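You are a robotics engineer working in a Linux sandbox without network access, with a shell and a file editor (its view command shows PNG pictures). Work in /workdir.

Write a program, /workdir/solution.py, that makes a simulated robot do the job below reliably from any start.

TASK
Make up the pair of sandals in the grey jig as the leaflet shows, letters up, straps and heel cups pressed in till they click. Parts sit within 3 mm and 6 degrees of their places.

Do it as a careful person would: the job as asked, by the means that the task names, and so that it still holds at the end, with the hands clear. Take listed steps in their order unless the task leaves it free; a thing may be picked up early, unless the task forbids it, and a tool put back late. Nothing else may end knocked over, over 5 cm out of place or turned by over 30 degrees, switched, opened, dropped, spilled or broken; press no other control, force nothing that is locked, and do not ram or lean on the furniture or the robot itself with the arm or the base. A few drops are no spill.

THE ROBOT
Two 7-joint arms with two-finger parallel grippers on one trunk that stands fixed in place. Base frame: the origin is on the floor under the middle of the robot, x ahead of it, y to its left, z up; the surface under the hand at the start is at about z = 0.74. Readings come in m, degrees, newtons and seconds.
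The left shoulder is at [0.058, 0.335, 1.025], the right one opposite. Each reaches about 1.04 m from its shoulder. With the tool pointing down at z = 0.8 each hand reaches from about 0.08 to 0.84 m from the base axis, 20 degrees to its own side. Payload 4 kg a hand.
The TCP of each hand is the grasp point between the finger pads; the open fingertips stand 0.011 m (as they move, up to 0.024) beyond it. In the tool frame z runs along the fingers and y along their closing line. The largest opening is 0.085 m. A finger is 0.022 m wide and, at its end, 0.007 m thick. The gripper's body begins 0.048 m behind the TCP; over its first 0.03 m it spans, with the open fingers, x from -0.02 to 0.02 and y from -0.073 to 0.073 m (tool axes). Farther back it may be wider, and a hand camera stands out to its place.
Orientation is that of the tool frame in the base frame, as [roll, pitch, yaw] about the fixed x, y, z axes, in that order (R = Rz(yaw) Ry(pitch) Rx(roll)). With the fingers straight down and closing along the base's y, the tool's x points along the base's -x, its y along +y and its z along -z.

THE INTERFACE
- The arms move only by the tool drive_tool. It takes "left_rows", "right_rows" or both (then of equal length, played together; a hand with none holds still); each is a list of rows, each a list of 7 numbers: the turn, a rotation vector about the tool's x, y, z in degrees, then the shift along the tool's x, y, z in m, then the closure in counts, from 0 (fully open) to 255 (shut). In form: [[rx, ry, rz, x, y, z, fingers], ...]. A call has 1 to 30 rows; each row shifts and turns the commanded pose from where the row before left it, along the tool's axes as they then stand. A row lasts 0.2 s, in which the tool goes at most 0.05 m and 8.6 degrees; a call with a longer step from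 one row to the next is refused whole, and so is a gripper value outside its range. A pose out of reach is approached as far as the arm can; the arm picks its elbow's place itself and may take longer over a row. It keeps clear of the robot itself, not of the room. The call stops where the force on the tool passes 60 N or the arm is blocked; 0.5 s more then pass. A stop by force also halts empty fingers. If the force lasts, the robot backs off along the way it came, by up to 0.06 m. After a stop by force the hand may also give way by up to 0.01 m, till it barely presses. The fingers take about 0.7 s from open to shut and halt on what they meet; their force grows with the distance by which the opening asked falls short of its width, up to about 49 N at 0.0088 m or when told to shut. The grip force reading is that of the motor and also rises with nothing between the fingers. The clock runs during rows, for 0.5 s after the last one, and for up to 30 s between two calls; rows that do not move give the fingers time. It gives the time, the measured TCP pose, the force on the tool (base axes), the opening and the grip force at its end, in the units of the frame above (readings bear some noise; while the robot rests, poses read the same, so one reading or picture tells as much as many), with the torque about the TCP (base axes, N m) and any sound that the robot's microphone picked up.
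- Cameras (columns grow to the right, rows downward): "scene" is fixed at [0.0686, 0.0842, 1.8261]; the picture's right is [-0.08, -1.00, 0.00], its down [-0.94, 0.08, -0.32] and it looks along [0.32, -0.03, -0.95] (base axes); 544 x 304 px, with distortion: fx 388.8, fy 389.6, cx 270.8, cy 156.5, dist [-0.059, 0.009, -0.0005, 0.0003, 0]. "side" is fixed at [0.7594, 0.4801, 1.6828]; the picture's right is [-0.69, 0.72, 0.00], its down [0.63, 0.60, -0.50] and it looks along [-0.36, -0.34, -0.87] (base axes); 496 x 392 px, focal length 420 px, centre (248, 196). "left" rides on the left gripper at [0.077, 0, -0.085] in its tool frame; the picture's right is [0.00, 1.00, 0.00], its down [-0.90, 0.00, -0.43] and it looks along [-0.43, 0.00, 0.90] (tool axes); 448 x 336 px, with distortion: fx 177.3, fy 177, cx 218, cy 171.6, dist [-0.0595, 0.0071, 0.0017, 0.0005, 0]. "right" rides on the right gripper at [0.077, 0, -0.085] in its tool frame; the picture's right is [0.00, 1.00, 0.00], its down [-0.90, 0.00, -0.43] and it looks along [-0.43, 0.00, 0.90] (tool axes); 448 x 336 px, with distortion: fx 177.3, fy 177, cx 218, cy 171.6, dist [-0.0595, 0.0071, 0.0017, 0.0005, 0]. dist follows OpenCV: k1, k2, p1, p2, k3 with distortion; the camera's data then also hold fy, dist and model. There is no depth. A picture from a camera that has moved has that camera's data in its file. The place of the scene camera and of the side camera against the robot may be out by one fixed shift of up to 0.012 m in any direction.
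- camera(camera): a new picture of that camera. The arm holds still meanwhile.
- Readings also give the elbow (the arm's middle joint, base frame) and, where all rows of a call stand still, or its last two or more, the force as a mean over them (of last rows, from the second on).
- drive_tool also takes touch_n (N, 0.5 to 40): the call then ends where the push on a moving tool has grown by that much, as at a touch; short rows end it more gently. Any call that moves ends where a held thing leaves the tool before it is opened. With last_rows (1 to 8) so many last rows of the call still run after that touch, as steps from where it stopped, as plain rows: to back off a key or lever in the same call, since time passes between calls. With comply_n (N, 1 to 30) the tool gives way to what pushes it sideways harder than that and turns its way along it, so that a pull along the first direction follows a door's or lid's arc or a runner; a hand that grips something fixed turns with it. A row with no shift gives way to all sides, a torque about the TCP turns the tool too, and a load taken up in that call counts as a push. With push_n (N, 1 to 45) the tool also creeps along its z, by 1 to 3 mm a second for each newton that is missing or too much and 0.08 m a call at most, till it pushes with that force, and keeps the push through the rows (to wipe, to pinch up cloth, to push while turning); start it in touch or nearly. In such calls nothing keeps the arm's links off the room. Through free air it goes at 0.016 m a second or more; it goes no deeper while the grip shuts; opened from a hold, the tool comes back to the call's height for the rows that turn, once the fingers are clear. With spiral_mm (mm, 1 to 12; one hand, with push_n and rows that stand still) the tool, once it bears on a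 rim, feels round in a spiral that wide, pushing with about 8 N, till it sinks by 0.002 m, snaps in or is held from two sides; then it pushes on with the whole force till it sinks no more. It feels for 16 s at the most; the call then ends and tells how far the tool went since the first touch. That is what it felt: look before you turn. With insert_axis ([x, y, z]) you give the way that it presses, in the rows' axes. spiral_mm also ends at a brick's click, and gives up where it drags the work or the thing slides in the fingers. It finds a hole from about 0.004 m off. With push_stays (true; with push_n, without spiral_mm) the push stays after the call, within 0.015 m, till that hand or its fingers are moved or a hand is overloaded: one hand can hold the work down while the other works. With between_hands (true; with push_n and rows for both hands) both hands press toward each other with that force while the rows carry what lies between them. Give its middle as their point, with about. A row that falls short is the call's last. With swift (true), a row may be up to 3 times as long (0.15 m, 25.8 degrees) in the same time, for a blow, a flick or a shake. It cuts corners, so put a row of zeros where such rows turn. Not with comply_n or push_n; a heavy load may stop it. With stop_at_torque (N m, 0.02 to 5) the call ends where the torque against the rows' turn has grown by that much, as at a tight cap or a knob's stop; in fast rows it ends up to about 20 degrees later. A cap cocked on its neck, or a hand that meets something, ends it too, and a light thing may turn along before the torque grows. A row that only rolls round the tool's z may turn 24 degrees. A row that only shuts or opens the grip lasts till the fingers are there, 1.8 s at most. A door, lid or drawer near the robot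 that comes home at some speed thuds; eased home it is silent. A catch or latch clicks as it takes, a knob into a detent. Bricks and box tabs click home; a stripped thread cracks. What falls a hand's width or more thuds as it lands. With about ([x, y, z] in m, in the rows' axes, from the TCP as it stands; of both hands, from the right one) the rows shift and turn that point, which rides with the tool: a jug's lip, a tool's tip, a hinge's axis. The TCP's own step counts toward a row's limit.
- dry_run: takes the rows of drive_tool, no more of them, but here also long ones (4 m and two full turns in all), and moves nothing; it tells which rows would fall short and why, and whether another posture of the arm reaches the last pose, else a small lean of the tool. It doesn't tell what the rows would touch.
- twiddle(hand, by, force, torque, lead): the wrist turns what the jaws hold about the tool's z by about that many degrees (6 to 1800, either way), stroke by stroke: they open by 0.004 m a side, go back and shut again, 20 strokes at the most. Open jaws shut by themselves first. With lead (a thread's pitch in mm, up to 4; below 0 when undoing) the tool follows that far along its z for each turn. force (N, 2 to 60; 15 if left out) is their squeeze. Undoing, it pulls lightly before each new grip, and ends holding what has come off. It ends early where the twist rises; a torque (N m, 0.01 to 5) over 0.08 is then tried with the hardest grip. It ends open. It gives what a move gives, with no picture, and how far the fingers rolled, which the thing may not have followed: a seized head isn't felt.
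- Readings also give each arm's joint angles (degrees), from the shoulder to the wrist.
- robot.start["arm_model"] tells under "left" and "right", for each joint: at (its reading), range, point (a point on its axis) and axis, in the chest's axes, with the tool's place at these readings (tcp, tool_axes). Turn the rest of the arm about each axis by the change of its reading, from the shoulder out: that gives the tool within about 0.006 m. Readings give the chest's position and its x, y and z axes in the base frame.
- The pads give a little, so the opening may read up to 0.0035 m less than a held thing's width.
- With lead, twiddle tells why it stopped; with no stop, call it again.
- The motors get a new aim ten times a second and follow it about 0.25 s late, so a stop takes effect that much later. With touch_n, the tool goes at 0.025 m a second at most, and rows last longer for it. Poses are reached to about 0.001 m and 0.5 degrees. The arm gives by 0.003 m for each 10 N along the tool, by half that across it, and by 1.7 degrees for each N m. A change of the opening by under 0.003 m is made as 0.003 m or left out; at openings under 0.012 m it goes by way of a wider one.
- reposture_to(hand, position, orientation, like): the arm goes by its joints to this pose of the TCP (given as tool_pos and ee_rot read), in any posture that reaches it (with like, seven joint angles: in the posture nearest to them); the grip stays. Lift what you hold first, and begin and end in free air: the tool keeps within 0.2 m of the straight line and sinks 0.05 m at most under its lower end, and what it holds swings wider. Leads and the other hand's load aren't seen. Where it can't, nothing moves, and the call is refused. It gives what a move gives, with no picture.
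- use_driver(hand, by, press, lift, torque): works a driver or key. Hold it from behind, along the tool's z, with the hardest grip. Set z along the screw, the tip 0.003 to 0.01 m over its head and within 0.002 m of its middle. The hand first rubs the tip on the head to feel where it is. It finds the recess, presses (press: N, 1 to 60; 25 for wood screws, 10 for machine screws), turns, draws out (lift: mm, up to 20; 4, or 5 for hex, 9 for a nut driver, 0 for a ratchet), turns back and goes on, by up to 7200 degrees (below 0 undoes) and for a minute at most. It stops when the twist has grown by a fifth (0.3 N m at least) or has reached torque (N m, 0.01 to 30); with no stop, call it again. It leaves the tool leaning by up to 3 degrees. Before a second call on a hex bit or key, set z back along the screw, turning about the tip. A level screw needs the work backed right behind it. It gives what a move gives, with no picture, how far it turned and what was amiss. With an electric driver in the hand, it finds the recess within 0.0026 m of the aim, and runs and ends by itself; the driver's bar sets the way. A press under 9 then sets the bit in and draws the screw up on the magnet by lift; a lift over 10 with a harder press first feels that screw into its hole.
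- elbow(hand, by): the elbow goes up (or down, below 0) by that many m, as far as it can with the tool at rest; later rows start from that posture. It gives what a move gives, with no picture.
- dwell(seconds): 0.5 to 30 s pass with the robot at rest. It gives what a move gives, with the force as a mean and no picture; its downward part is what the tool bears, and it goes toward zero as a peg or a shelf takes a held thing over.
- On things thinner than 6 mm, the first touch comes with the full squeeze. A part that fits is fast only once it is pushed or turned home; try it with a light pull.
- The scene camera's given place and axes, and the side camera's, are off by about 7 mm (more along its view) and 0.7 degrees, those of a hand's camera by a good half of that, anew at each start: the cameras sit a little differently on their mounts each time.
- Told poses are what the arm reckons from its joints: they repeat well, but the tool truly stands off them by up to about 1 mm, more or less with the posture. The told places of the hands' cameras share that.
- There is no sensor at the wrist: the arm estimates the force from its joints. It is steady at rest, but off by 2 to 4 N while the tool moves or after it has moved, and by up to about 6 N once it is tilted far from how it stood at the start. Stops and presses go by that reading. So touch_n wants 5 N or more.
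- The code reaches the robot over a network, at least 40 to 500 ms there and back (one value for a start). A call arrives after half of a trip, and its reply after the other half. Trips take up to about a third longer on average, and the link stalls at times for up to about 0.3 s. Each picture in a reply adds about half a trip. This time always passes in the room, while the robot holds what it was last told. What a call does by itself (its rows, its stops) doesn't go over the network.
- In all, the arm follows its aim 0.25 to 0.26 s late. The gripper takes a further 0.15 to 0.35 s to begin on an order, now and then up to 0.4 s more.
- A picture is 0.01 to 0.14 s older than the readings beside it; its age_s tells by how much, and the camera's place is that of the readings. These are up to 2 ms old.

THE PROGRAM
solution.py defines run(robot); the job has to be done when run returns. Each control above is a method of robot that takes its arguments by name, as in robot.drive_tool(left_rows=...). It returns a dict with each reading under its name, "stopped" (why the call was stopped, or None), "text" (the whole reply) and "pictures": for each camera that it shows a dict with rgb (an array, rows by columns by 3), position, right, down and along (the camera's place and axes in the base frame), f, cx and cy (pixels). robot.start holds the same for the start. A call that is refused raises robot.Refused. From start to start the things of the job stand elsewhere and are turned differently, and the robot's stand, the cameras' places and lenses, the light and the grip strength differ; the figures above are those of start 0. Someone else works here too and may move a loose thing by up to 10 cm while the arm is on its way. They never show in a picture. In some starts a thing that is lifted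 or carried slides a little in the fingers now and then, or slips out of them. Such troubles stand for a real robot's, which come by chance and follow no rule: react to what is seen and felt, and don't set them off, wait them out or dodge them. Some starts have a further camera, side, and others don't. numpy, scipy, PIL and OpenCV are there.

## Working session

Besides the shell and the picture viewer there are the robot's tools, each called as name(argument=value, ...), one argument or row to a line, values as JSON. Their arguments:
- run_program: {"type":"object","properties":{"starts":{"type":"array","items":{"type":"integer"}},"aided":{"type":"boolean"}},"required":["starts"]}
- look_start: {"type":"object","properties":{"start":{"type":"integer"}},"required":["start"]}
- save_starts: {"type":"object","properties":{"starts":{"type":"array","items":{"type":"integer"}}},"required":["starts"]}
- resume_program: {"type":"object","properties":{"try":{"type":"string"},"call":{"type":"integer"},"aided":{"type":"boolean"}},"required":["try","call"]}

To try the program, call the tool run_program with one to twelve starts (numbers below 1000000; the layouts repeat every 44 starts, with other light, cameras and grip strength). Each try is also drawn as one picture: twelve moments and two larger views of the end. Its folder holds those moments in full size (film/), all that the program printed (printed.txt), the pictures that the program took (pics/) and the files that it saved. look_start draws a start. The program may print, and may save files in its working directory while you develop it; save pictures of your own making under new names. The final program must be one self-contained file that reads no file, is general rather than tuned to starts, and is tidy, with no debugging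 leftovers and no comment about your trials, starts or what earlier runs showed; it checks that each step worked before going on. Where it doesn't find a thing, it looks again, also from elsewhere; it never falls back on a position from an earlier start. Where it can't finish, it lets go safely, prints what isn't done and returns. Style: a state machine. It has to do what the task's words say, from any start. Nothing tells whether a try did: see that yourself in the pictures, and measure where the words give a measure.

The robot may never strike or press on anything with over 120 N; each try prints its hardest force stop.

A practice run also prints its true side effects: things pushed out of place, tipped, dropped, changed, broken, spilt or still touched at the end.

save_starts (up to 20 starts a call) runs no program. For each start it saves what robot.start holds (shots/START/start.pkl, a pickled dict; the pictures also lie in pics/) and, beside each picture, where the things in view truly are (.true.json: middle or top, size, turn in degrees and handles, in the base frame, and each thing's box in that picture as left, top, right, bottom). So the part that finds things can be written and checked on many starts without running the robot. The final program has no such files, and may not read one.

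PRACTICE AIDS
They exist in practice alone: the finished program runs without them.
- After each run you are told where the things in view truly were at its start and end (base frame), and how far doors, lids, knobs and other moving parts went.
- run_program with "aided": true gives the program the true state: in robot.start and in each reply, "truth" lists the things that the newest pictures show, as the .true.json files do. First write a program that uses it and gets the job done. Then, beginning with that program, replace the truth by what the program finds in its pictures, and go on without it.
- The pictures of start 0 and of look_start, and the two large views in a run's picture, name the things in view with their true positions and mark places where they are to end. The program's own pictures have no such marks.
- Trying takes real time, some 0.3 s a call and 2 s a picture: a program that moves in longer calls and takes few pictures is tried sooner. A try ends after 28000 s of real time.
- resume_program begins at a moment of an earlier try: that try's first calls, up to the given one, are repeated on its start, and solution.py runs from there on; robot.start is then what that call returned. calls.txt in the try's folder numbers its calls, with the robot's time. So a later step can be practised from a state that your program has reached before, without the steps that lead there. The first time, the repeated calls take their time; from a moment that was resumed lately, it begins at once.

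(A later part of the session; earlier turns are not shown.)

View /workdir/v/a.png

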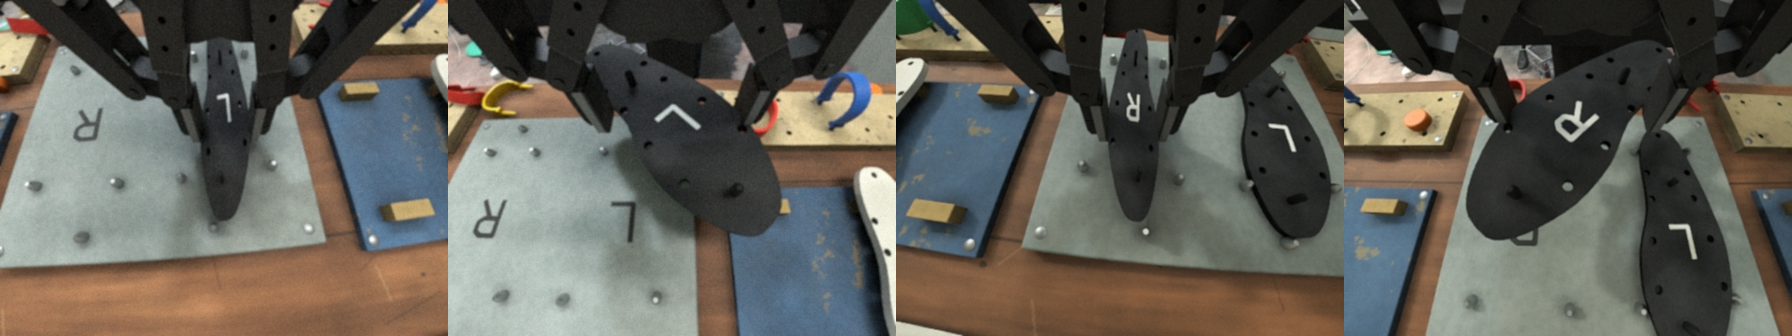

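```bash
cd /workdir; ls; wc -l src/*.py; cat src/70_job.py
```

```text
dev
mk.sh
pics
runs
shots
solution.py
src
start0
tools
v
  125 src/00_head.py
  293 src/10_shapes.py
  289 src/20_vision.py
  116 src/30_find.py
  145 src/35_scene.py
  146 src/50_arm.py
  207 src/60_plan.py
  370 src/70_job.py
 1691 total
# ---------------------------------------------------------------- the job

@dataclass(eq=False)
class Step:
    """One part's place on one sandal."""
    side: str
    name: str
    goal: np.ndarray
    depth: float  # how far the part sinks from where its guides begin
    most_drop: float  # how much of that may be left when it is let go
    clicks: bool
    part: Part = None
    tries: int = 0
    presses: int = 0  # since its part was last picked up

    def __str__(self):
        return f"{self.name.removeprefix(self.side + ' ')} of the {self.side} sandal"

    def has_begun(self, part):
        """Whether the part sits in its guides, so that it only needs pressing."""
        offset = inverse(self.goal) @ part.shape.twin(part.pose, self.goal)
        lead = moved(offset, (0, 0, part.shape.vertices[:, 2].min() / 2))
        return (length(lead[:2]) < 3.5 and offset[2, 3] < self.depth - 2.5
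                and length(rotation_vector(offset)) < 500 / part.shape.radius)


def leaflet_steps():
    """The steps in the leaflet's order: name, x and z of the place, depth, most drop, click."""
    table = [("{} outsole", 0, 12, 12, 6.5, False), ("{} midsole", 0, 18, 13, 3.5, False),
             ("{} footbed", 0, 24, 7, 3, False), ("cushion", Sole.CUSHION_HOLE, 29, 8, 7, False),
             ("red strap", 46, 32, 18, 10, True), ("yellow strap", 13, 32, 18, 10, True),
             ("blue strap", -20, 32, 18, 10, True), ("heel cup", -44, 32, 18, 10, True)]
    return [Step(side, name.format(side), shift(x, SIDE[side] * SANDAL_Y, z), *rest)
            for name, x, z, *rest in table for side in HANDS]


class State(Enum):
    FIND_BENCH = auto()
    SURVEY = auto()
    CHOOSE = auto()
    APPROACH = auto()
    PICK = auto()
    CARRY = auto()
    ALIGN = auto()
    LOWER = auto()
    LAY_ASIDE = auto()
    SET_DOWN = auto()
    RELEASE = auto()
    INSPECT = auto()
    PRESS = auto()
    FINISH = auto()
    END = auto()


class Job:
    """The state machine. Each state has a method of its name, which gives the next state."""
    MOST_TRIES = 14
    TOUCH = 10.0

    def __init__(self, robot):
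        self.robot = robot
        self.arms = [Arm(robot, hand) for hand in HANDS]
        self.scene, self.steps = Scene(), leaflet_steps()
        self.surveys = 0
        self.failures = []  # arms with the tool poses at which they failed in this step
        self.arm = None  # the arm that is out over the bench
        self.part = self.plan = None  # what is being moved, and how
        self.hold = None  # its pose in the tool's frame while it is held
        self.snags = 0  # how often it has failed to go in since it was picked

    @property
    def step(self):
        return next((step for step in self.steps if step.part is None), None)

    @property
    def fitting(self):
        """Whether the plan takes the part onto the sandal rather than to a free spot."""
        return length((self.plan.goal - self.step.goal)[:3, 3]) < 10

    def run(self):
        state = State.FIND_BENCH
        while state is not State.END:
            try:
                state = getattr(self, state.name.lower())()
            except self.robot.Refused as refusal:
                print("The robot refused a call:", refusal)
                state = State.END if state is State.FINISH else State.FINISH
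        for step in self.steps:
            if step.part is None:
                print("Not done:", step)

    # ---- helpers

    def use(self, arm):
        """Makes this arm the one at work, and sends the other to its rest."""
        if self.arm not in (None, arm):
            self.travel(self.arm.resting_pose)
            self.arm.rest()
        self.arm = arm

    def load(self, hold):
        return None if hold is None else moved(hold, thinned(self.part.shape.cloud, 6))

    def travel(self, end, then=()):
        """Takes the tool over everything to a pose from which it can go on to further ones."""
        relief = self.scene.relief(None if self.hold is None else self.part)
        for route in routes(self.arm, None, end, relief, self.load(self.hold)):
            if self.arm.can_follow([*route, *then]):
                return self.arm.follow(route) and length((self.arm.pose - end)[:3, 3]) < 8
        return False

    def look_from(self, poses):
        """Pictures from those of the tool poses that can be reached, raised clear of everything."""
        views = []
        rooms = hand_room(self.scene.relief(), np.array(poses), OPEN, 8)
        for pose, room in zip(poses, rooms):
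            if self.travel(self.arm.within_reach(shift(Z * max(0, 13 - room)) @ pose)):
                self.arm.grip(OPEN)
                views.append(self.arm.look())
        return views

    def tour(self, arm):
        """Pictures of the arm's half of the bench; each survey takes them from other places."""
        self.use(arm)
        side, variant = SIDE[arm.hand], self.surveys % 3
        heading, sideways, height = ((0, 0, 235), (-40, 40, 215), (40, -35, 260))[variant]
        stations = [(-60, y, 0) for y in (450, 260, 70)] + [(80, y, 15) for y in (70, 260, 450)]
        return self.look_from([shift(x, side * (y + sideways), height) @ turn(Y, -tilt) @ turn(Z, side * heading)
                               @ DOWN @ shift(-CAMERA_MOUNT[:3, 3]) for x, y, tilt in stations])

    def look_around(self, poses, place):
        """Finds the loose parts about a place afresh."""
        views = self.look_from(poses)
        near = [part for part in self.scene.loose() if length(part.centre - place) < 60 + part.shape.radius]
        self.scene.update([part for part in near if part is self.part or len(views_of(part.centre, views)) > 1], views)
        return views

    def check_hold(self):
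        """Measures how the part sits in the fingers; gives the picture, or None if they are empty."""
        if not self.arm.holds:
            return None
        view = self.arm.look()
        self.hold = fit_hold(self.part.shape, self.hold, view)
        self.part.pose = view.tool @ self.hold
        return view

    def place_of(self, step, view):
        """The step's goal as this very picture shows it, going by what the part is to rest on."""
        layers = [done for done in self.steps if done.side == step.side and done.part and isinstance(done.part.shape, Sole)]
        shape, nominal, base = (layers[-1].part.shape, layers[-1].goal, layers[-1].part) if layers else (BENCH, ORIGIN, None)
        pose, edges = fit(shape, nominal, [view], self.scene.screens(step.goal[:3, 3], base), (5, 4) + FINE, LEVEL)
        goal = pose @ inverse(nominal) @ step.goal
        return goal if edges.support() > 0.5 and length((goal - step.goal)[:3, 3]) < 5 else step.goal

    def in_the_way(self, part, goal):
        """The loose parts that lie on the part or about its goal."""
        itself, there = (Relief([Part(part.name, pose)], floor=-99) for pose in (part.pose, goal))
        return [other for other in self.scene.loose(but=part)
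                if np.sum((other.cloud[:, 2] > itself.under(other.cloud) + 3) & (itself.under(other.cloud) > 0)) > 15
                or np.any(there.under(other.cloud, 16) > 0)]

    def plan_step(self, part, without=None):
        """The plan that fits the part or, where that is easier, first lays it down afresh."""
        planner = Planner(self.scene, part, self.arms, self.failures, without)
        direct = planner.plan(part.pose, self.step.goal, self.step.most_drop)
        parking = None if direct and direct.cost < 3 else planner.parking(self.step)
        return parking if parking and (not direct or parking.cost - 0.5 < direct.cost) else direct

    def failed_at(self, tool):
        self.failures.append((self.arm, tool))

    # ---- states

    def find_bench(self):
        views = [View(self.robot.start["pictures"][arm.hand], arm.camera, arm.opening) for arm in self.arms]
        for arm in self.arms:
            arm.rest()
            views.append(arm.look())
        while self.surveys < 3:
            guess, views = guess_bench(views), []
            for arm in self.arms:
                arm.camera.bench = arm.camera.bench @ guess
            tours = [self.tour(arm) for arm in self.arms]
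            self.surveys += 1
            views = sum(tours, [])
            if all(tour and calibrate(arm.camera, tour) for arm, tour in zip(self.arms, tours)):
                self.scene.leaflet = find_leaflet(views)
                self.scene.update([], views)
                return State.CHOOSE
        print("The jig was not found.")
        return State.FINISH

    def survey(self):
        views = sum((self.tour(arm) for arm in sorted(self.arms, key=lambda arm: arm is not self.arm)), [])
        self.surveys += 1
        self.scene.update(self.scene.loose(), views)
        return State.CHOOSE

    def choose(self):
        step = self.step
        if step is None or step.tries >= self.MOST_TRIES:
            return State.FINISH
        step.tries += 1
        parts = [part for part in self.scene.named(step.name) if not part.fitted]
        for self.part in parts:
            if step.has_begun(self.part) and step.presses < 2:
                return State.PRESS
        if not parts:
            return State.SURVEY
        part = max(parts, key=lambda part: SIDE[step.side] * part.centre[1] + 999 * within(JIG * (1, 1, 9), part.centre))
        obstacles = self.in_the_way(part, step.goal)
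        if not obstacles:
            self.part, self.plan = part, self.plan_step(part)
            if self.plan:
                return State.APPROACH
            obstacles = (other for other in self.scene.loose(but=part)
                         if min(length(other.centre - [part.centre, step.goal[:3, 3]])) < 150
                         and self.plan_step(part, without=other))
        for self.part in obstacles:
            later = next(later for later in self.steps if later.name == self.part.name and later.part is None)
            self.plan = Planner(self.scene, self.part, self.arms, self.failures).parking(later, away=60)
            if self.plan:
                return State.APPROACH
        return State.SURVEY

    def approach(self):
        """Goes to the part, looks at it closely and settles the plan."""
        part, plan, before = self.part, self.plan, self.part.pose
        self.use(plan.arm)
        tool = before @ plan.grasp
        offsets = (-50, 45, -45), (-50, -45, -45), (0, 0, -STANDOFF)
        views = self.look_around([tool @ shift(offset) for offset in offsets], part.centre)
        if part not in self.scene.parts:
            return State.SURVEY if self.scene.missing(part.name) else State.CHOOSE
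        distance, angle = part.shape.difference(part.pose, before)
        if distance > 8 or angle > 25:
            return State.CHOOSE
        planner = Planner(self.scene, part, [self.arm], self.failures)
        self.plan = planner.plan(part.pose, plan.goal, self.step.most_drop if self.fitting else part.shape.parking_drop, tool)
        if not self.plan or len(views) < 2 or not self.travel(part.pose @ self.plan.grasp @ shift(0, 0, -STANDOFF)):
            self.failed_at(tool)
            return State.CHOOSE
        tool = part.pose @ self.plan.grasp
        ways = routes(self.arm, tool, self.plan.release, planner.relief, self.load(inverse(self.plan.grasp)))
        if not any(self.arm.can_follow([tool, *way]) for way in ways):
            self.failed_at(self.plan.release if self.arm.can_follow([tool]) else tool)
            return State.CHOOSE
        return State.PICK

    def pick(self):
        arm, tool = self.arm, self.part.pose @ self.plan.grasp
        arm.grip(self.plan.opening)
        arm.follow([tool @ shift(0, 0, -STANDOFF + 4)])
        if arm.feel([tool @ shift(0, 0, -12), tool], self.TOUCH) < 2.5:
            arm.grip(0)
            if arm.holds and self.plan.width * self.part.shape.squeezed - 10 < arm.opening < self.plan.width + 4:
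                self.hold, self.snags, self.step.presses = inverse(arm.pose) @ self.part.pose, 0, 0
                self.hold[1, 3] = inverse(self.plan.grasp)[1, 3]  # the jaws have centred it
                if arm.follow([shift(Z * 25) @ arm.pose], stride=8) and self.check_hold():
                    return State.CARRY
                if arm.holds:
                    arm.feel([shift(Z * 3) @ tool], self.TOUCH)
        self.failed_at(tool)
        return State.RELEASE

    def carry(self):
        lift = self.step.depth + 6 if self.fitting else self.plan.drop + 16
        if self.travel(shift(Z * lift) @ self.plan.goal @ inverse(self.hold)):
            return State.ALIGN
        if not self.arm.holds:
            return State.RELEASE
        self.failed_at(self.plan.release)
        return State.LAY_ASIDE

    def align(self):
        """Brings the held part right over its goal, as one picture shows them both."""
        plan, relief = self.plan, self.scene.relief(self.part)
        for _ in range(4):
            view = self.check_hold()
            if view is None:
                return State.SET_DOWN
            if self.fitting:
                plan.goal = self.part.shape.twin(self.place_of(self.step, view), self.part.pose)
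            plan.grasp = inverse(self.hold)
            plan.drop = max(0, -hand_room(relief, np.array([plan.goal @ plan.grasp]), self.arm.opening)[0])
            if self.fitting and plan.drop > max(self.step.most_drop + 2, self.step.depth - 5):
                return State.LAY_ASIDE
            above = shift(Z * max(plan.drop + 4, self.step.depth + 4 if self.fitting else 12)) @ plan.goal
            distance, angle = self.part.shape.difference(self.part.pose, above)
            self.arm.follow([above @ plan.grasp], stride=10)
            if distance < 3.5 and angle < 2 + 100 / self.part.shape.radius ** 1.2:
                break
        return State.LOWER

    def lower(self):
        above = self.arm.pose
        short = self.arm.feel([shift(Z * (above[2, 3] - self.plan.release[2, 3] - 2)) @ self.plan.release,
                               self.plan.release], self.TOUCH)
        if not self.fitting or short < 1.5 or self.plan.drop + short < self.step.depth - 5:
            return State.RELEASE
        self.snags += 1
        self.arm.follow([above], stride=8)
        return State.ALIGN if self.snags < 3 else State.LAY_ASIDE

    def lay_aside(self):
        """Finds a free spot for a part that cannot go where it was meant to."""
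        self.snags += 1
        held = [np.array([value]) for value in (inverse(self.hold), self.plan.width, self.plan.opening, 0.0)]
        plan = self.snags < 6 and Planner(self.scene, self.part, [self.arm], self.failures).parking(held=held)
        if plan:
            self.plan = plan
            return State.CARRY
        return State.SET_DOWN

    def set_down(self):
        """Lowers what may be in the fingers onto whatever is under it."""
        if self.arm.holds:
            self.arm.feel([shift(Z * -self.arm.pose[2, 3]) @ self.arm.pose], self.TOUCH)
        return State.RELEASE

    def release(self):
        if self.hold is not None:
            self.part.pose, self.hold = self.arm.pose @ self.hold, None
        self.arm.grip(self.plan.opening)
        self.arm.follow([self.arm.pose @ shift(0, 0, -STANDOFF)], stride=15)
        return State.INSPECT

    def inspect(self):
        """Sees where the part has come to rest."""
        place = self.part.centre
        self.look_around([shift(place + offset) @ DOWN for offset in ((-60, 45, 55), (-60, -45, 55), (-10, 0, 55))], place)
        return State.SURVEY if self.part not in self.scene.parts and self.scene.missing(self.part.name) else State.CHOOSE

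    def press(self):
        """Presses the part home with the shut fingertips, and checks its height and its click."""
        step, part = self.step, self.part
        tips = DOWN @ shift(0, 0, -fingertip(0))
        first = shift(moved(part.shape.twin(part.pose, step.goal), part.shape.top)) @ tips
        home = shift(moved(step.goal, part.shape.top)) @ tips
        self.use(min(self.arms, key=lambda arm: arm.strain(home) + 2 * (arm is not self.arm)))
        arm = self.arm
        if not self.travel(shift(Z * 22) @ first, [home]):
            return State.SURVEY
        step.presses += 1
        arm.grip(0)
        arm.follow([shift(Z * 8) @ first])
        arm.feel([first, shift(Z * -4) @ home], self.TOUCH)
        for force in (22, 34, 45) if step.clicks else (10, 22):
            arm.stay(6, push_n=force)
            seated = -2 < arm.pose[2, 3] - home[2, 3] < 3.2 and (arm.clicked or not step.clicks)
            if seated:
                break
        arm.follow([shift(Z * 25) @ arm.pose], stride=15)
        if not seated:
            return State.INSPECT
        step.part, part.fitted, part.pose = part, True, step.goal
        arm.clicked, self.failures = False, []
        return State.CHOOSE

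    def finish(self):
        """Sets down whatever is still held, and takes the hands away."""
        if self.hold is not None:
            self.set_down()
            self.release()
        self.use(None)
        return State.END


def run(robot):
    Job(robot).run()
```

```bash
cd /workdir; cat src/00_head.py src/10_shapes.py
```

```text
"""Makes up the pair of sandals in the jig, step by step as the leaflet shows.

The hand cameras find the bench and fit a model of each part to their pictures. A planner
picks a grasp that is clear of the surroundings both where the part lies and where it goes;
a part that cannot be fitted from where it lies is first laid down afresh. A state machine
(class Job) runs the steps and checks each of them. Lengths are in mm, angles in degrees.
"""
import itertools
from dataclasses import dataclass
from enum import Enum, auto
from functools import cached_property, lru_cache

import cv2
import numpy as np
from scipy.interpolate import CubicSpline
from scipy.spatial import ConvexHull
from scipy.spatial.transform import Rotation

HANDS = ("left", "right")
SIDE = {"left": 1, "right": -1}
X, Y, Z = np.eye(3)
ORIGIN = np.eye(4)
AHEAD = np.array([530.0, 0.0, 740.0])  # the work surface in front of the robot, in its base frame


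# ---------------------------------------------------------------- geometry

def shift(*offset):
    """The pose that only shifts, by a vector or by x, y, z."""
    pose = np.eye(4)
    pose[:3, 3] = np.ravel(offset)
    return pose


def turn(axis, degrees=1.0):
    """The pose that only turns, by the rotation vector axis * degrees."""
    pose = np.eye(4)
    pose[:3, :3] = cv2.Rodrigues(np.radians(degrees) * np.asarray(axis, float))[0]
    return pose


def frame(x, y, z, origin):
    pose = np.eye(4)
    pose[:3] = np.column_stack([x, y, z, origin])
    return pose


def inverse(pose):
    return np.linalg.inv(pose)


def rigid(pose):
    """The pose with its axes set square and to unit length."""
    left, _, right = np.linalg.svd(pose[:3, :3])
    return frame(*(left @ right).T, pose[:3, 3])


def moved(pose, points):
    """The points as a pose, or each of an array of poses, puts them."""
    origin = pose[:3, 3] if pose.ndim == 2 else pose[:, None, :3, 3]
    return np.asarray(points) @ np.swapaxes(pose[..., :3, :3], -1, -2) + origin


def unit(vectors):
    return vectors / (np.linalg.norm(vectors, axis=-1, keepdims=True) + 1e-12)


def length(vectors):
    return np.linalg.norm(vectors, axis=-1)


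def angle_between(a, b):
    return np.degrees(np.arccos(np.clip(np.sum(a * b, axis=-1), -1, 1)))


def rotation_vector(pose):
    return Rotation.from_matrix(pose[..., :3, :3]).as_rotvec(degrees=True)


def nudged(pose, step, pivot):
    """The pose turned by step[:3] about the pivot and shifted by step[3:]."""
    return shift(pivot + step[3:]) @ turn(step[:3]) @ shift(-pivot) @ pose


def wrapped(degrees):
    return (degrees + 180) % 360 - 180


def box(xs, ys, zs):
    """An upright box as its lowest and its highest corner."""
    return np.sort(np.array([xs, ys, zs], float).T, axis=0)


def corners(limits):
    return np.array(list(itertools.product(*limits.T)))


def lattice(limits, pitch):
    """Points that fill a box, about a pitch apart."""
    axes = [np.linspace(low, high, int(np.ceil((high - low) / pitch)) + 1) for low, high in limits.T]
    return np.stack(np.meshgrid(*axes, indexing="ij"), axis=-1).reshape(-1, 3)


def within(limits, points):
    return np.all((points > limits[0]) & (points < limits[1]), axis=-1)


def ring(x, y, z, radius, count=12):
    angles = np.linspace(0, 2 * np.pi, count, endpoint=False)
    return np.column_stack([x + radius * np.cos(angles), y + radius * np.sin(angles), np.full(count, z)])


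def thinned(points, pitch):
    """One of the points from each cell of a grid."""
    return points[np.unique(np.floor(points / pitch), axis=0, return_index=True)[1]]


def behind_boxes(eye, points, boxes):
    """Which of the points the boxes hide from the eye."""
    rays = points - eye
    crossings = (boxes[None] - eye) / np.where(rays == 0, 1e-9, rays)[:, None, None]
    enter, leave = crossings.min(axis=2).max(axis=2), crossings.max(axis=2).min(axis=2)
    return ((enter < leave) & (leave > 0) & (enter < 1)).any(axis=1)


# ---------------------------------------------------------------- shapes of the things

def marks_along(path, face=Z, contrast=0, pitch=4.0):
    """Edge marks along a path on a face, as rows of point, outward direction, face normal and
    contrast. Outward is to the right of the path; contrast is 1 where the outside is the
    brighter side, -1 where it is the darker one and 0 where it is just another colour."""
    path = np.asarray(path, float)
    run = np.r_[0, np.cumsum(length(np.diff(path, axis=0)))]
    count = max(1, round(run[-1] / pitch))
    stations = (np.arange(count) + 0.5) * run[-1] / count
    leg = np.searchsorted(run, stations) - 1
    along = unit(path[leg + 1] - path[leg])
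    points = path[leg] + along * (stations - run[leg])[:, None]
    return np.column_stack([points, np.cross(along, face), np.tile([*face, contrast], (count, 1))])


def hole_marks(x, y, z, radius, count=8, contrast=1):
    return np.column_stack([ring(x, y, z, radius, count), ring(0, 0, 0, 1, count),
                            np.tile([*Z, contrast], (count, 1))])


def rim_marks(limits, pitch):
    """Marks round the top of a box, whose edges are slightly bevelled."""
    (x0, y0, _), (x1, y1, z) = limits - (0, 0, 0.7)
    return marks_along([(x0, y0, z), (x1, y0, z), (x1, y1, z), (x0, y1, z), (x0, y0, z)], pitch=pitch)


GLYPHS = {"left": [[(0.5, 0.3), (-0.4, 0.3)], [(-0.5, 0.2), (-0.5, -0.3)]],
          "right": [[(-0.5, 0.3), (-0.1, 0.3)], [(0.1, 0.3), (0.4, 0.3)], [(0.5, 0.2), (0.5, -0.12)],
                    [(0.34, -0.32), (0.16, -0.32)], [(0, 0.2), (0, 0.1)], [(-0.16, -0.09), (-0.5, -0.34)]]}


def letter_marks(side, centre, height, stroke, contrast):
    marks = []
    for line in GLYPHS[side]:
        ends = centre + height * np.column_stack([line, (0, 0)])
        for path in (ends, ends[::-1]):
            edge = marks_along(path, contrast=contrast, pitch=height / 10)
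            edge[:, :3] += edge[:, 3:6] * stroke / 2
            marks.append(edge)
    return np.vstack(marks)


@dataclass
class Pinch:
    """A place where the jaws can close on a part."""
    patch: list  # points that the pads should cover
    axis: np.ndarray  # the closing line
    reach: float  # how far to either side the part belongs between the jaws
    cost: float = 0.0
    pitches: range = range(-180, 180, 5)  # turns of the tool about the closing line
    asides: tuple = (-7, -3.5, 0, 3.5, 7)  # shifts of the tool across the fingers


class Shape:
    """A rigid thing of convex pieces. It is fitted by its edge marks or else by its colour's outline."""
    creases = np.zeros((0, 10))  # edge marks within that outline
    symmetries = np.array([ORIGIN])
    least_support = 0.45  # the share of its edges that has to show for the thing to count as seen
    lying = ORIGIN  # how it is turned when laid down
    parking_drop = 4.0  # how far it may fall then
    squeezed = 1.0  # the share of its width that a full grip leaves

    def __init__(self, pieces, colour=None, marks=None):
        self.pieces, self.colour, self.marks = pieces, colour, marks
        self.vertices = np.vstack(pieces)
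        self.starts = np.cumsum([0] + [len(piece) for piece in pieces])
        self.centre = (self.vertices.min(axis=0) + self.vertices.max(axis=0)) / 2
        self.radius = length(self.vertices - self.centre).max()
        self.boxes = np.array([(piece.min(axis=0), piece.max(axis=0)) for piece in pieces])

    @cached_property
    def cloud(self):
        """Points all over the surface."""
        points = []
        for piece in self.pieces:
            for a, b, c in piece[ConvexHull(piece).simplices]:
                steps = int(max(length(b - a), length(c - a), length(c - b)) / 1.5) + 1
                i, j = np.tril_indices(steps + 1)
                points.append(a + np.outer(i - j, b - a) / steps + np.outer(j, c - a) / steps)
        return thinned(np.vstack(points), 1.5)

    @cached_property
    def body(self):
        """The points that stay out in the open when the thing's pegs are in their holes."""
        return self.cloud[self.cloud[:, 2] > -5.1]

    def twin(self, pose, like):
        """Of the poses in which the thing looks just as in this one, the nearest to another."""
        twins = pose @ self.symmetries
        return twins[np.sum(twins[:, :3, :3] * like[:3, :3], axis=(1, 2)).argmax()]

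    def difference(self, pose, other):
        """The distance and the angle between two poses."""
        change = inverse(other) @ self.twin(pose, other)
        return length(moved(change, self.centre) - self.centre), length(rotation_vector(change))


PEG_LENGTH = 18.0
PEG_RADIUS = 2.2


def peg(x, y):
    return np.vstack([ring(x, y, 0, PEG_RADIUS, 10), ring(x, y, 3 - PEG_LENGTH, PEG_RADIUS, 10),
                      ring(x, y, -PEG_LENGTH, 0.7, 10)])


def mirrored_spline(half, count):
    """Points and directions of a curve through rows that begin with y, and their mirror images."""
    half = np.array(half, float)
    other = half[-2::-1].copy()
    other[:, 0] *= -1
    curve = CubicSpline(np.linspace(0, 1, 2 * len(half) - 1), np.vstack([half, other]))
    stations = np.linspace(0, 1, count)
    return curve(stations), curve(stations, 1)


class Strap(Shape):
    """An arch over y with z up and the origin between the undersides of its two collars."""
    BAND, THICKNESS = 14.0, 3.0
    symmetries = np.array([ORIGIN, turn(Z, 180)])
    lying = turn(Y, 90)

    def __init__(self, colour, arch):
        points, slopes = mirrored_spline(arch, 21)
        self.line = np.insert(points, 0, 0, axis=1)
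        self.normals = unit(np.cross(np.insert(slopes, 0, 0, axis=1), X))
        self.span = arch[0][0]
        sections = [[point + normal * self.THICKNESS * a + X * self.BAND * b
                     for a in (-0.5, 0.5) for b in (-0.5, 0.5)]
                    for point, normal in zip(self.line, self.normals)]
        pieces = [np.array(a + b) for a, b in zip(sections, sections[1:])]
        for y in (-self.span, self.span):
            pieces += [corners(box((-7, 7), (y - 3.5, y + 3.5), (0, 3.5))), peg(0, y)]
        super().__init__(pieces, colour)
        bulge = self.line[self.line[:, 1].argmax(), 2]
        self.pinches = [Pinch([(x, 0, bulge + z) for x in (-5, 0, 5) for z in (-6, -2, 2)], Y, 40)]
        self.pinches += [Pinch([self.line[i] + X * x for x in (-4, 0, 4)], self.normals[i], 6.5, 0.9)
                         for i in range(2, 19, 2)]
        self.top = self.line[10] + Z * self.THICKNESS / 2


class Cup(Shape):
    """A wall that is open toward x, with the origin under its rim between the two front pegs."""
    THICKNESS = 3.0
    PEGS = ((0, 18.75), (0, -18.75), (-40.5, 0))

    def __init__(self, rim):
        self.line, slopes = (rows[:, [1, 0, 2]] for rows in mirrored_spline(rim, 21))
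        self.normals = unit(np.cross(slopes, Z))
        sections = [[point * (1, 1, height) + normal * self.THICKNESS * a for a in (-0.5, 0.5) for height in (0, 1)]
                    for point, normal in zip(self.line, self.normals)]
        pieces = [np.array(a + b) for a, b in zip(sections, sections[1:])]
        for x, y in self.PEGS:
            pieces += [np.vstack([ring(x, y, 0, 3.5, 8), ring(x, y, 3, 3.5, 8)]), peg(x, y)]
        super().__init__(pieces, "green")
        self.pinches = [Pinch([(x, 0, z) for x in (-18, -12, -6) for z in (6, 12, 18)], Y, 40)]
        self.pinches += [Pinch([self.line[i] - Z * z for z in (3, 8, 13)], self.normals[i], 6.5, 0.9)
                         for i in range(2, 19, 4)]
        self.top = self.line[10]


class Cushion(Shape):
    """A disc about z with the origin in its middle."""
    symmetries = np.array([turn(X, flip) @ turn(Z, spin) for flip in (0, 180) for spin in range(0, 360, 15)])

    def __init__(self):
        rings = [ring(0, 0, z, radius, 24) for z, radius in ((-5, 11.3), (-4.4, 11.9), (4.4, 11.9), (5, 11.3))]
        super().__init__([np.vstack(rings)], "orange")
        self.pinches = [Pinch([Z * z for z in (-1.5, 0, 1.5)], axis, 20, pitches=range(-180, 180, 10))
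                        for axis in ring(0, 0, 0, 1, 24)[:12]]
        self.creases = np.vstack([hole_marks(0, 0, 4.7, 11.6, 36, 0) * (1, 1, s, 1, 1, 1, 1, 1, s, 1) for s in (1, -1)])
        self.top = 5 * Z


class Sole(Shape):
    """One layer, toe toward x, with the origin under its middle."""
    # x, outer edge and inner edge of a left sole
    OUTLINE = ((-92.5, 4.5, -4.5), (-91, 8.9, -8.9), (-89, 11.6, -11.6), (-85, 14.7, -14.7),
               (-79, 17.7, -17.6), (-71, 20.4, -20.1), (-59, 23.2, -21.9), (-44, 26.3, -22.6),
               (-29, 29.2, -22.2), (-19, 30.9, -22.7), (-9, 32.3, -24.0), (1, 33.7, -27.1),
               (11, 34.9, -31.1), (21, 35.0, -33.6), (31, 34.0, -34.6), (41, 32.4, -34.8),
               (51, 29.6, -34.1), (61, 25.6, -32.0), (71, 19.9, -29.1), (79, 14.9, -26.0),
               (86, 8.7, -21.9), (90, 4.0, -18.5), (92.5, -1.5, -12.5))
    PEG_HOLES = ((46, 24.5), (13, 23.45), (-20, 18.5), (-44, 18.75))
    DOWELS = ((-33, 0), (68, -9))
    CUSHION_HOLE = -63
    least_support = 0.78
    parking_drop = 20.0

    def __init__(self, side, layer, thickness, colour):
        self.layer, self.thickness = layer, thickness
        sign, top = SIDE[side], thickness
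        self.outline = np.array([(x, *sorted((sign * a, sign * b))) for x, a, b in self.OUTLINE])
        pieces = [np.array([(x, y, z) for x, *ys in pair for y in ys for z in (0, top)])
                  for pair in zip(self.outline, self.outline[1:])]
        path = [(x, low, top) for x, low, _ in self.outline]
        path += [(x, high, top) for x, _, high in self.outline[::-1]]
        upper = marks_along(path + path[:1])
        lower = np.column_stack([upper[:, :3] - Z * top, np.tile(-Z, (len(upper), 1)), upper[:, 3:6], upper[:, 9]])
        black = colour == "black"
        self.letter = letter_marks(side, np.array([14, 0, top]), 22, 4 if black else 3, -1 if black else 1)
        marks = [upper, lower, self.letter]
        if black:
            pieces += [np.vstack([ring(x, sign * y, z, 2.5, 6) for z in (top, 19)]) for x, y in self.DOWELS]
        else:
            marks += [hole_marks(x, s * y, top, 2.65) for x, y in self.PEG_HOLES for s in (1, -1)]
            marks += [hole_marks(-84.5, 0, top, 2.65)] + [hole_marks(x, sign * y, top, 3) for x, y in self.DOWELS]
        if layer == "footbed":
            marks.append(hole_marks(self.CUSHION_HOLE, 0, top, 12.4, 16, 0))
        super().__init__(pieces, colour, np.vstack(marks))
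        self.squeezed = 0.5 if black else 1.0
        self.pinches = [self.pinch(x, sign * skew, roll, cost + abs(roll) / 12)
                        for x, skew, cost in ((28, -5, 0), (-25, 3, 0.8), (-48, 4, 1.3), (46, -9, 1.3))
                        for roll in (0, 4, -4, 9, -9, 16, -16, 24, -24)]
        self.top = np.array([14, 0, top])

    def pinch(self, x, skew, roll, cost):
        """A pinch across the sole. If it is rolled, its patch is on the edge nearer the fingertips."""
        edge = np.interp(x, self.outline[:, 0], self.outline[:, 2 if roll > 0 else 1])
        heights = (1.5, 3.5, 5.5) if self.squeezed == 1 else (3.5, 4.5, 5.5)  # shutting fingers reach deeper
        patch = moved(shift(x, 0, 0) @ turn(Z, skew), [(along, edge, z) for along in (-7, 0, 7) for z in heights])
        return Pinch(patch, (turn(Z, skew) @ turn(X, roll))[:3, 1], 90, cost, range(-20, 21, 5), (0,))


SHAPES = {
    "cushion": Cushion(),
    "red strap": Strap("red", [(24.5, 2), (25.1, 9.4), (22.7, 15.6), (17, 20.3), (8.8, 23), (0, 23.8)]),
    "yellow strap": Strap("yellow", [(23.45, 2), (24.1, 12.4), (22.3, 20.5), (17.3, 27.3), (8.9, 31.6), (0, 32.9)]),
    "blue strap": Strap("blue", [(18.5, 2), (21.4, 16.2), (21.2, 27.3), (17.3, 35.4), (9.8, 40.4), (0, 42.1)]),
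    "heel cup": Cup([(19.4, 3.4, 14), (20.3, -8, 20.3), (19.7, -20, 24.7), (15.4, -31.2, 28), (8.2, -38, 29.5),
                     (0, -40.5, 30)]),
}
LAYERS = {"outsole": (6, "black"), "midsole": (6, "white"), "footbed": (8, "cork")}
SHAPES.update({f"{side} {layer}": Sole(side, layer, *LAYERS[layer]) for layer in LAYERS for side in HANDS})

# The bench, with the origin on its top under the middle of the jig and x toward the leaflet.
SANDAL_Y = 62.0
SANDAL_TOP = 32.0
JIG = box((-115, 115), (-125, 125), (0, 12))
HOLDERS = [box((-150, -74), (s * 152, s * 432), (0, 15)) for s in (1, -1)]
RACKS = [box((-30, 122), (s * 155, s * 429), (0, 8)) for s in (1, -1)]
REST_ROWS = [s * y for y in (190, 291.5, 393) for s in (1, -1)]
RESTS = [box((x - 6, x + 6), (y - 15, y + 15), (0, 20)) for x in (-10, 98) for y in REST_ROWS]
PINS = [box((x - 4, x + 4), (s * y - 4, s * y + 4), (0, 24)) for s in (1, -1)
        for x, y in ((97, 47.5), (58.5, 25), (55.5, 95), (-68, 36.5), (-68, 88.5), (-97, 62))]
FIXTURES = np.array([JIG] + HOLDERS + RACKS + RESTS + PINS)
BENCH_TOP = box((-183, 200), (-467, 467), (-20, 0))
WORK_AREA = box((-230, 260), (-600, 600), (-25, 110))
NEIGHBOURS = [box((-180, 400), (600, 790), (0, 150)), box((-180, 85), (-790, -508), (0, 40)),
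              box((110, 400), (-790, -640), (0, 260))]  # other people's things, to be kept clear of
LEAFLET_SLOPE, LEAFLET_HEIGHT = 1.9, 280.0
BENCH = Shape([corners(limits) for limits in FIXTURES], marks=np.vstack(
    [rim_marks(JIG, 6)] + [rim_marks(limits, 8) for limits in HOLDERS + RACKS]
    + [letter_marks(side, np.array([0, SIDE[side] * SANDAL_Y, 12]), 30, 4, 1) for side in HANDS]))

# The gripper, in the tool frame.
OPEN = 85.0
PAD_HALF_WIDTH, FINGER_THICKNESS = 11.0, 13.0
TIP_BOXES, FRONT_BOXES = 6, 13
CAMERA_MOUNT = shift(77, 0, -85) @ turn(Y, -25.5) @ turn(Z, 90)


def fingertip(opening):
    """How far the fingertips stand beyond the tool's centre point at this opening."""
    return np.sqrt(57.5 ** 2 - (opening / 2 - 5.5) ** 2) - 35.0


def gripper_boxes(opening):
    """The boxes that make up the hand: first the fingertips, then the rest of what its camera sees."""
    tip, half = fingertip(opening), opening / 2
    fingers = [((-11, 11), (half, half + 7.5), (tip - 38, tip)),
               ((-8, 8), (half, half + 10.5), (tip - 38, tip - 3)),
               ((-8, 8), (half, half + 13), (tip - 38, tip - 8)),
               ((-19.5, 19.5), (half, half + 16), (tip - 56, tip - 38)),
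               ((-14, 14), (half, half + 33), (tip - 62, tip - 38)),
               ((-19.5, 19.5), (half * 0.55, half / 2 + 57), (-95, tip - 56))]
    boxes = [box(xs, np.multiply(ys, s), zs) for xs, ys, zs in fingers for s in (1, -1)]
    return np.array(boxes + [box((-20, 20), (-42, 42), (-100, -48)), box((-38, 38), (-38, 38), (-260, -98)),
                             box((-53, -24), (-18, 18), (-123, -84)), box((55, 105), (-22, 22), (-120, -76)),
                             box((0, 88), (-47, 47), (-172, -138)), box((-55, 55), (-55, 55), (-360, -260))])


def pad_shape(opening):
    """The light grey sides of the two fingertips, which face the hand's camera."""
    tip, marks = fingertip(opening), []
    for s in (1, -1):
        low, high = sorted((s * (opening / 2 + 2.0), s * (opening / 2 + 7.3)))
        path = [(11, low, tip - 10), (11, low, tip - 35.3), (11, high, tip - 35.3), (11, high, tip - 10)]
        marks += [marks_along(leg, X, -1, 1.5) for leg in zip(path, path[1:])]
    return Shape([corners(limits) for limits in gripper_boxes(opening)[:2]], marks=np.vstack(marks))
```

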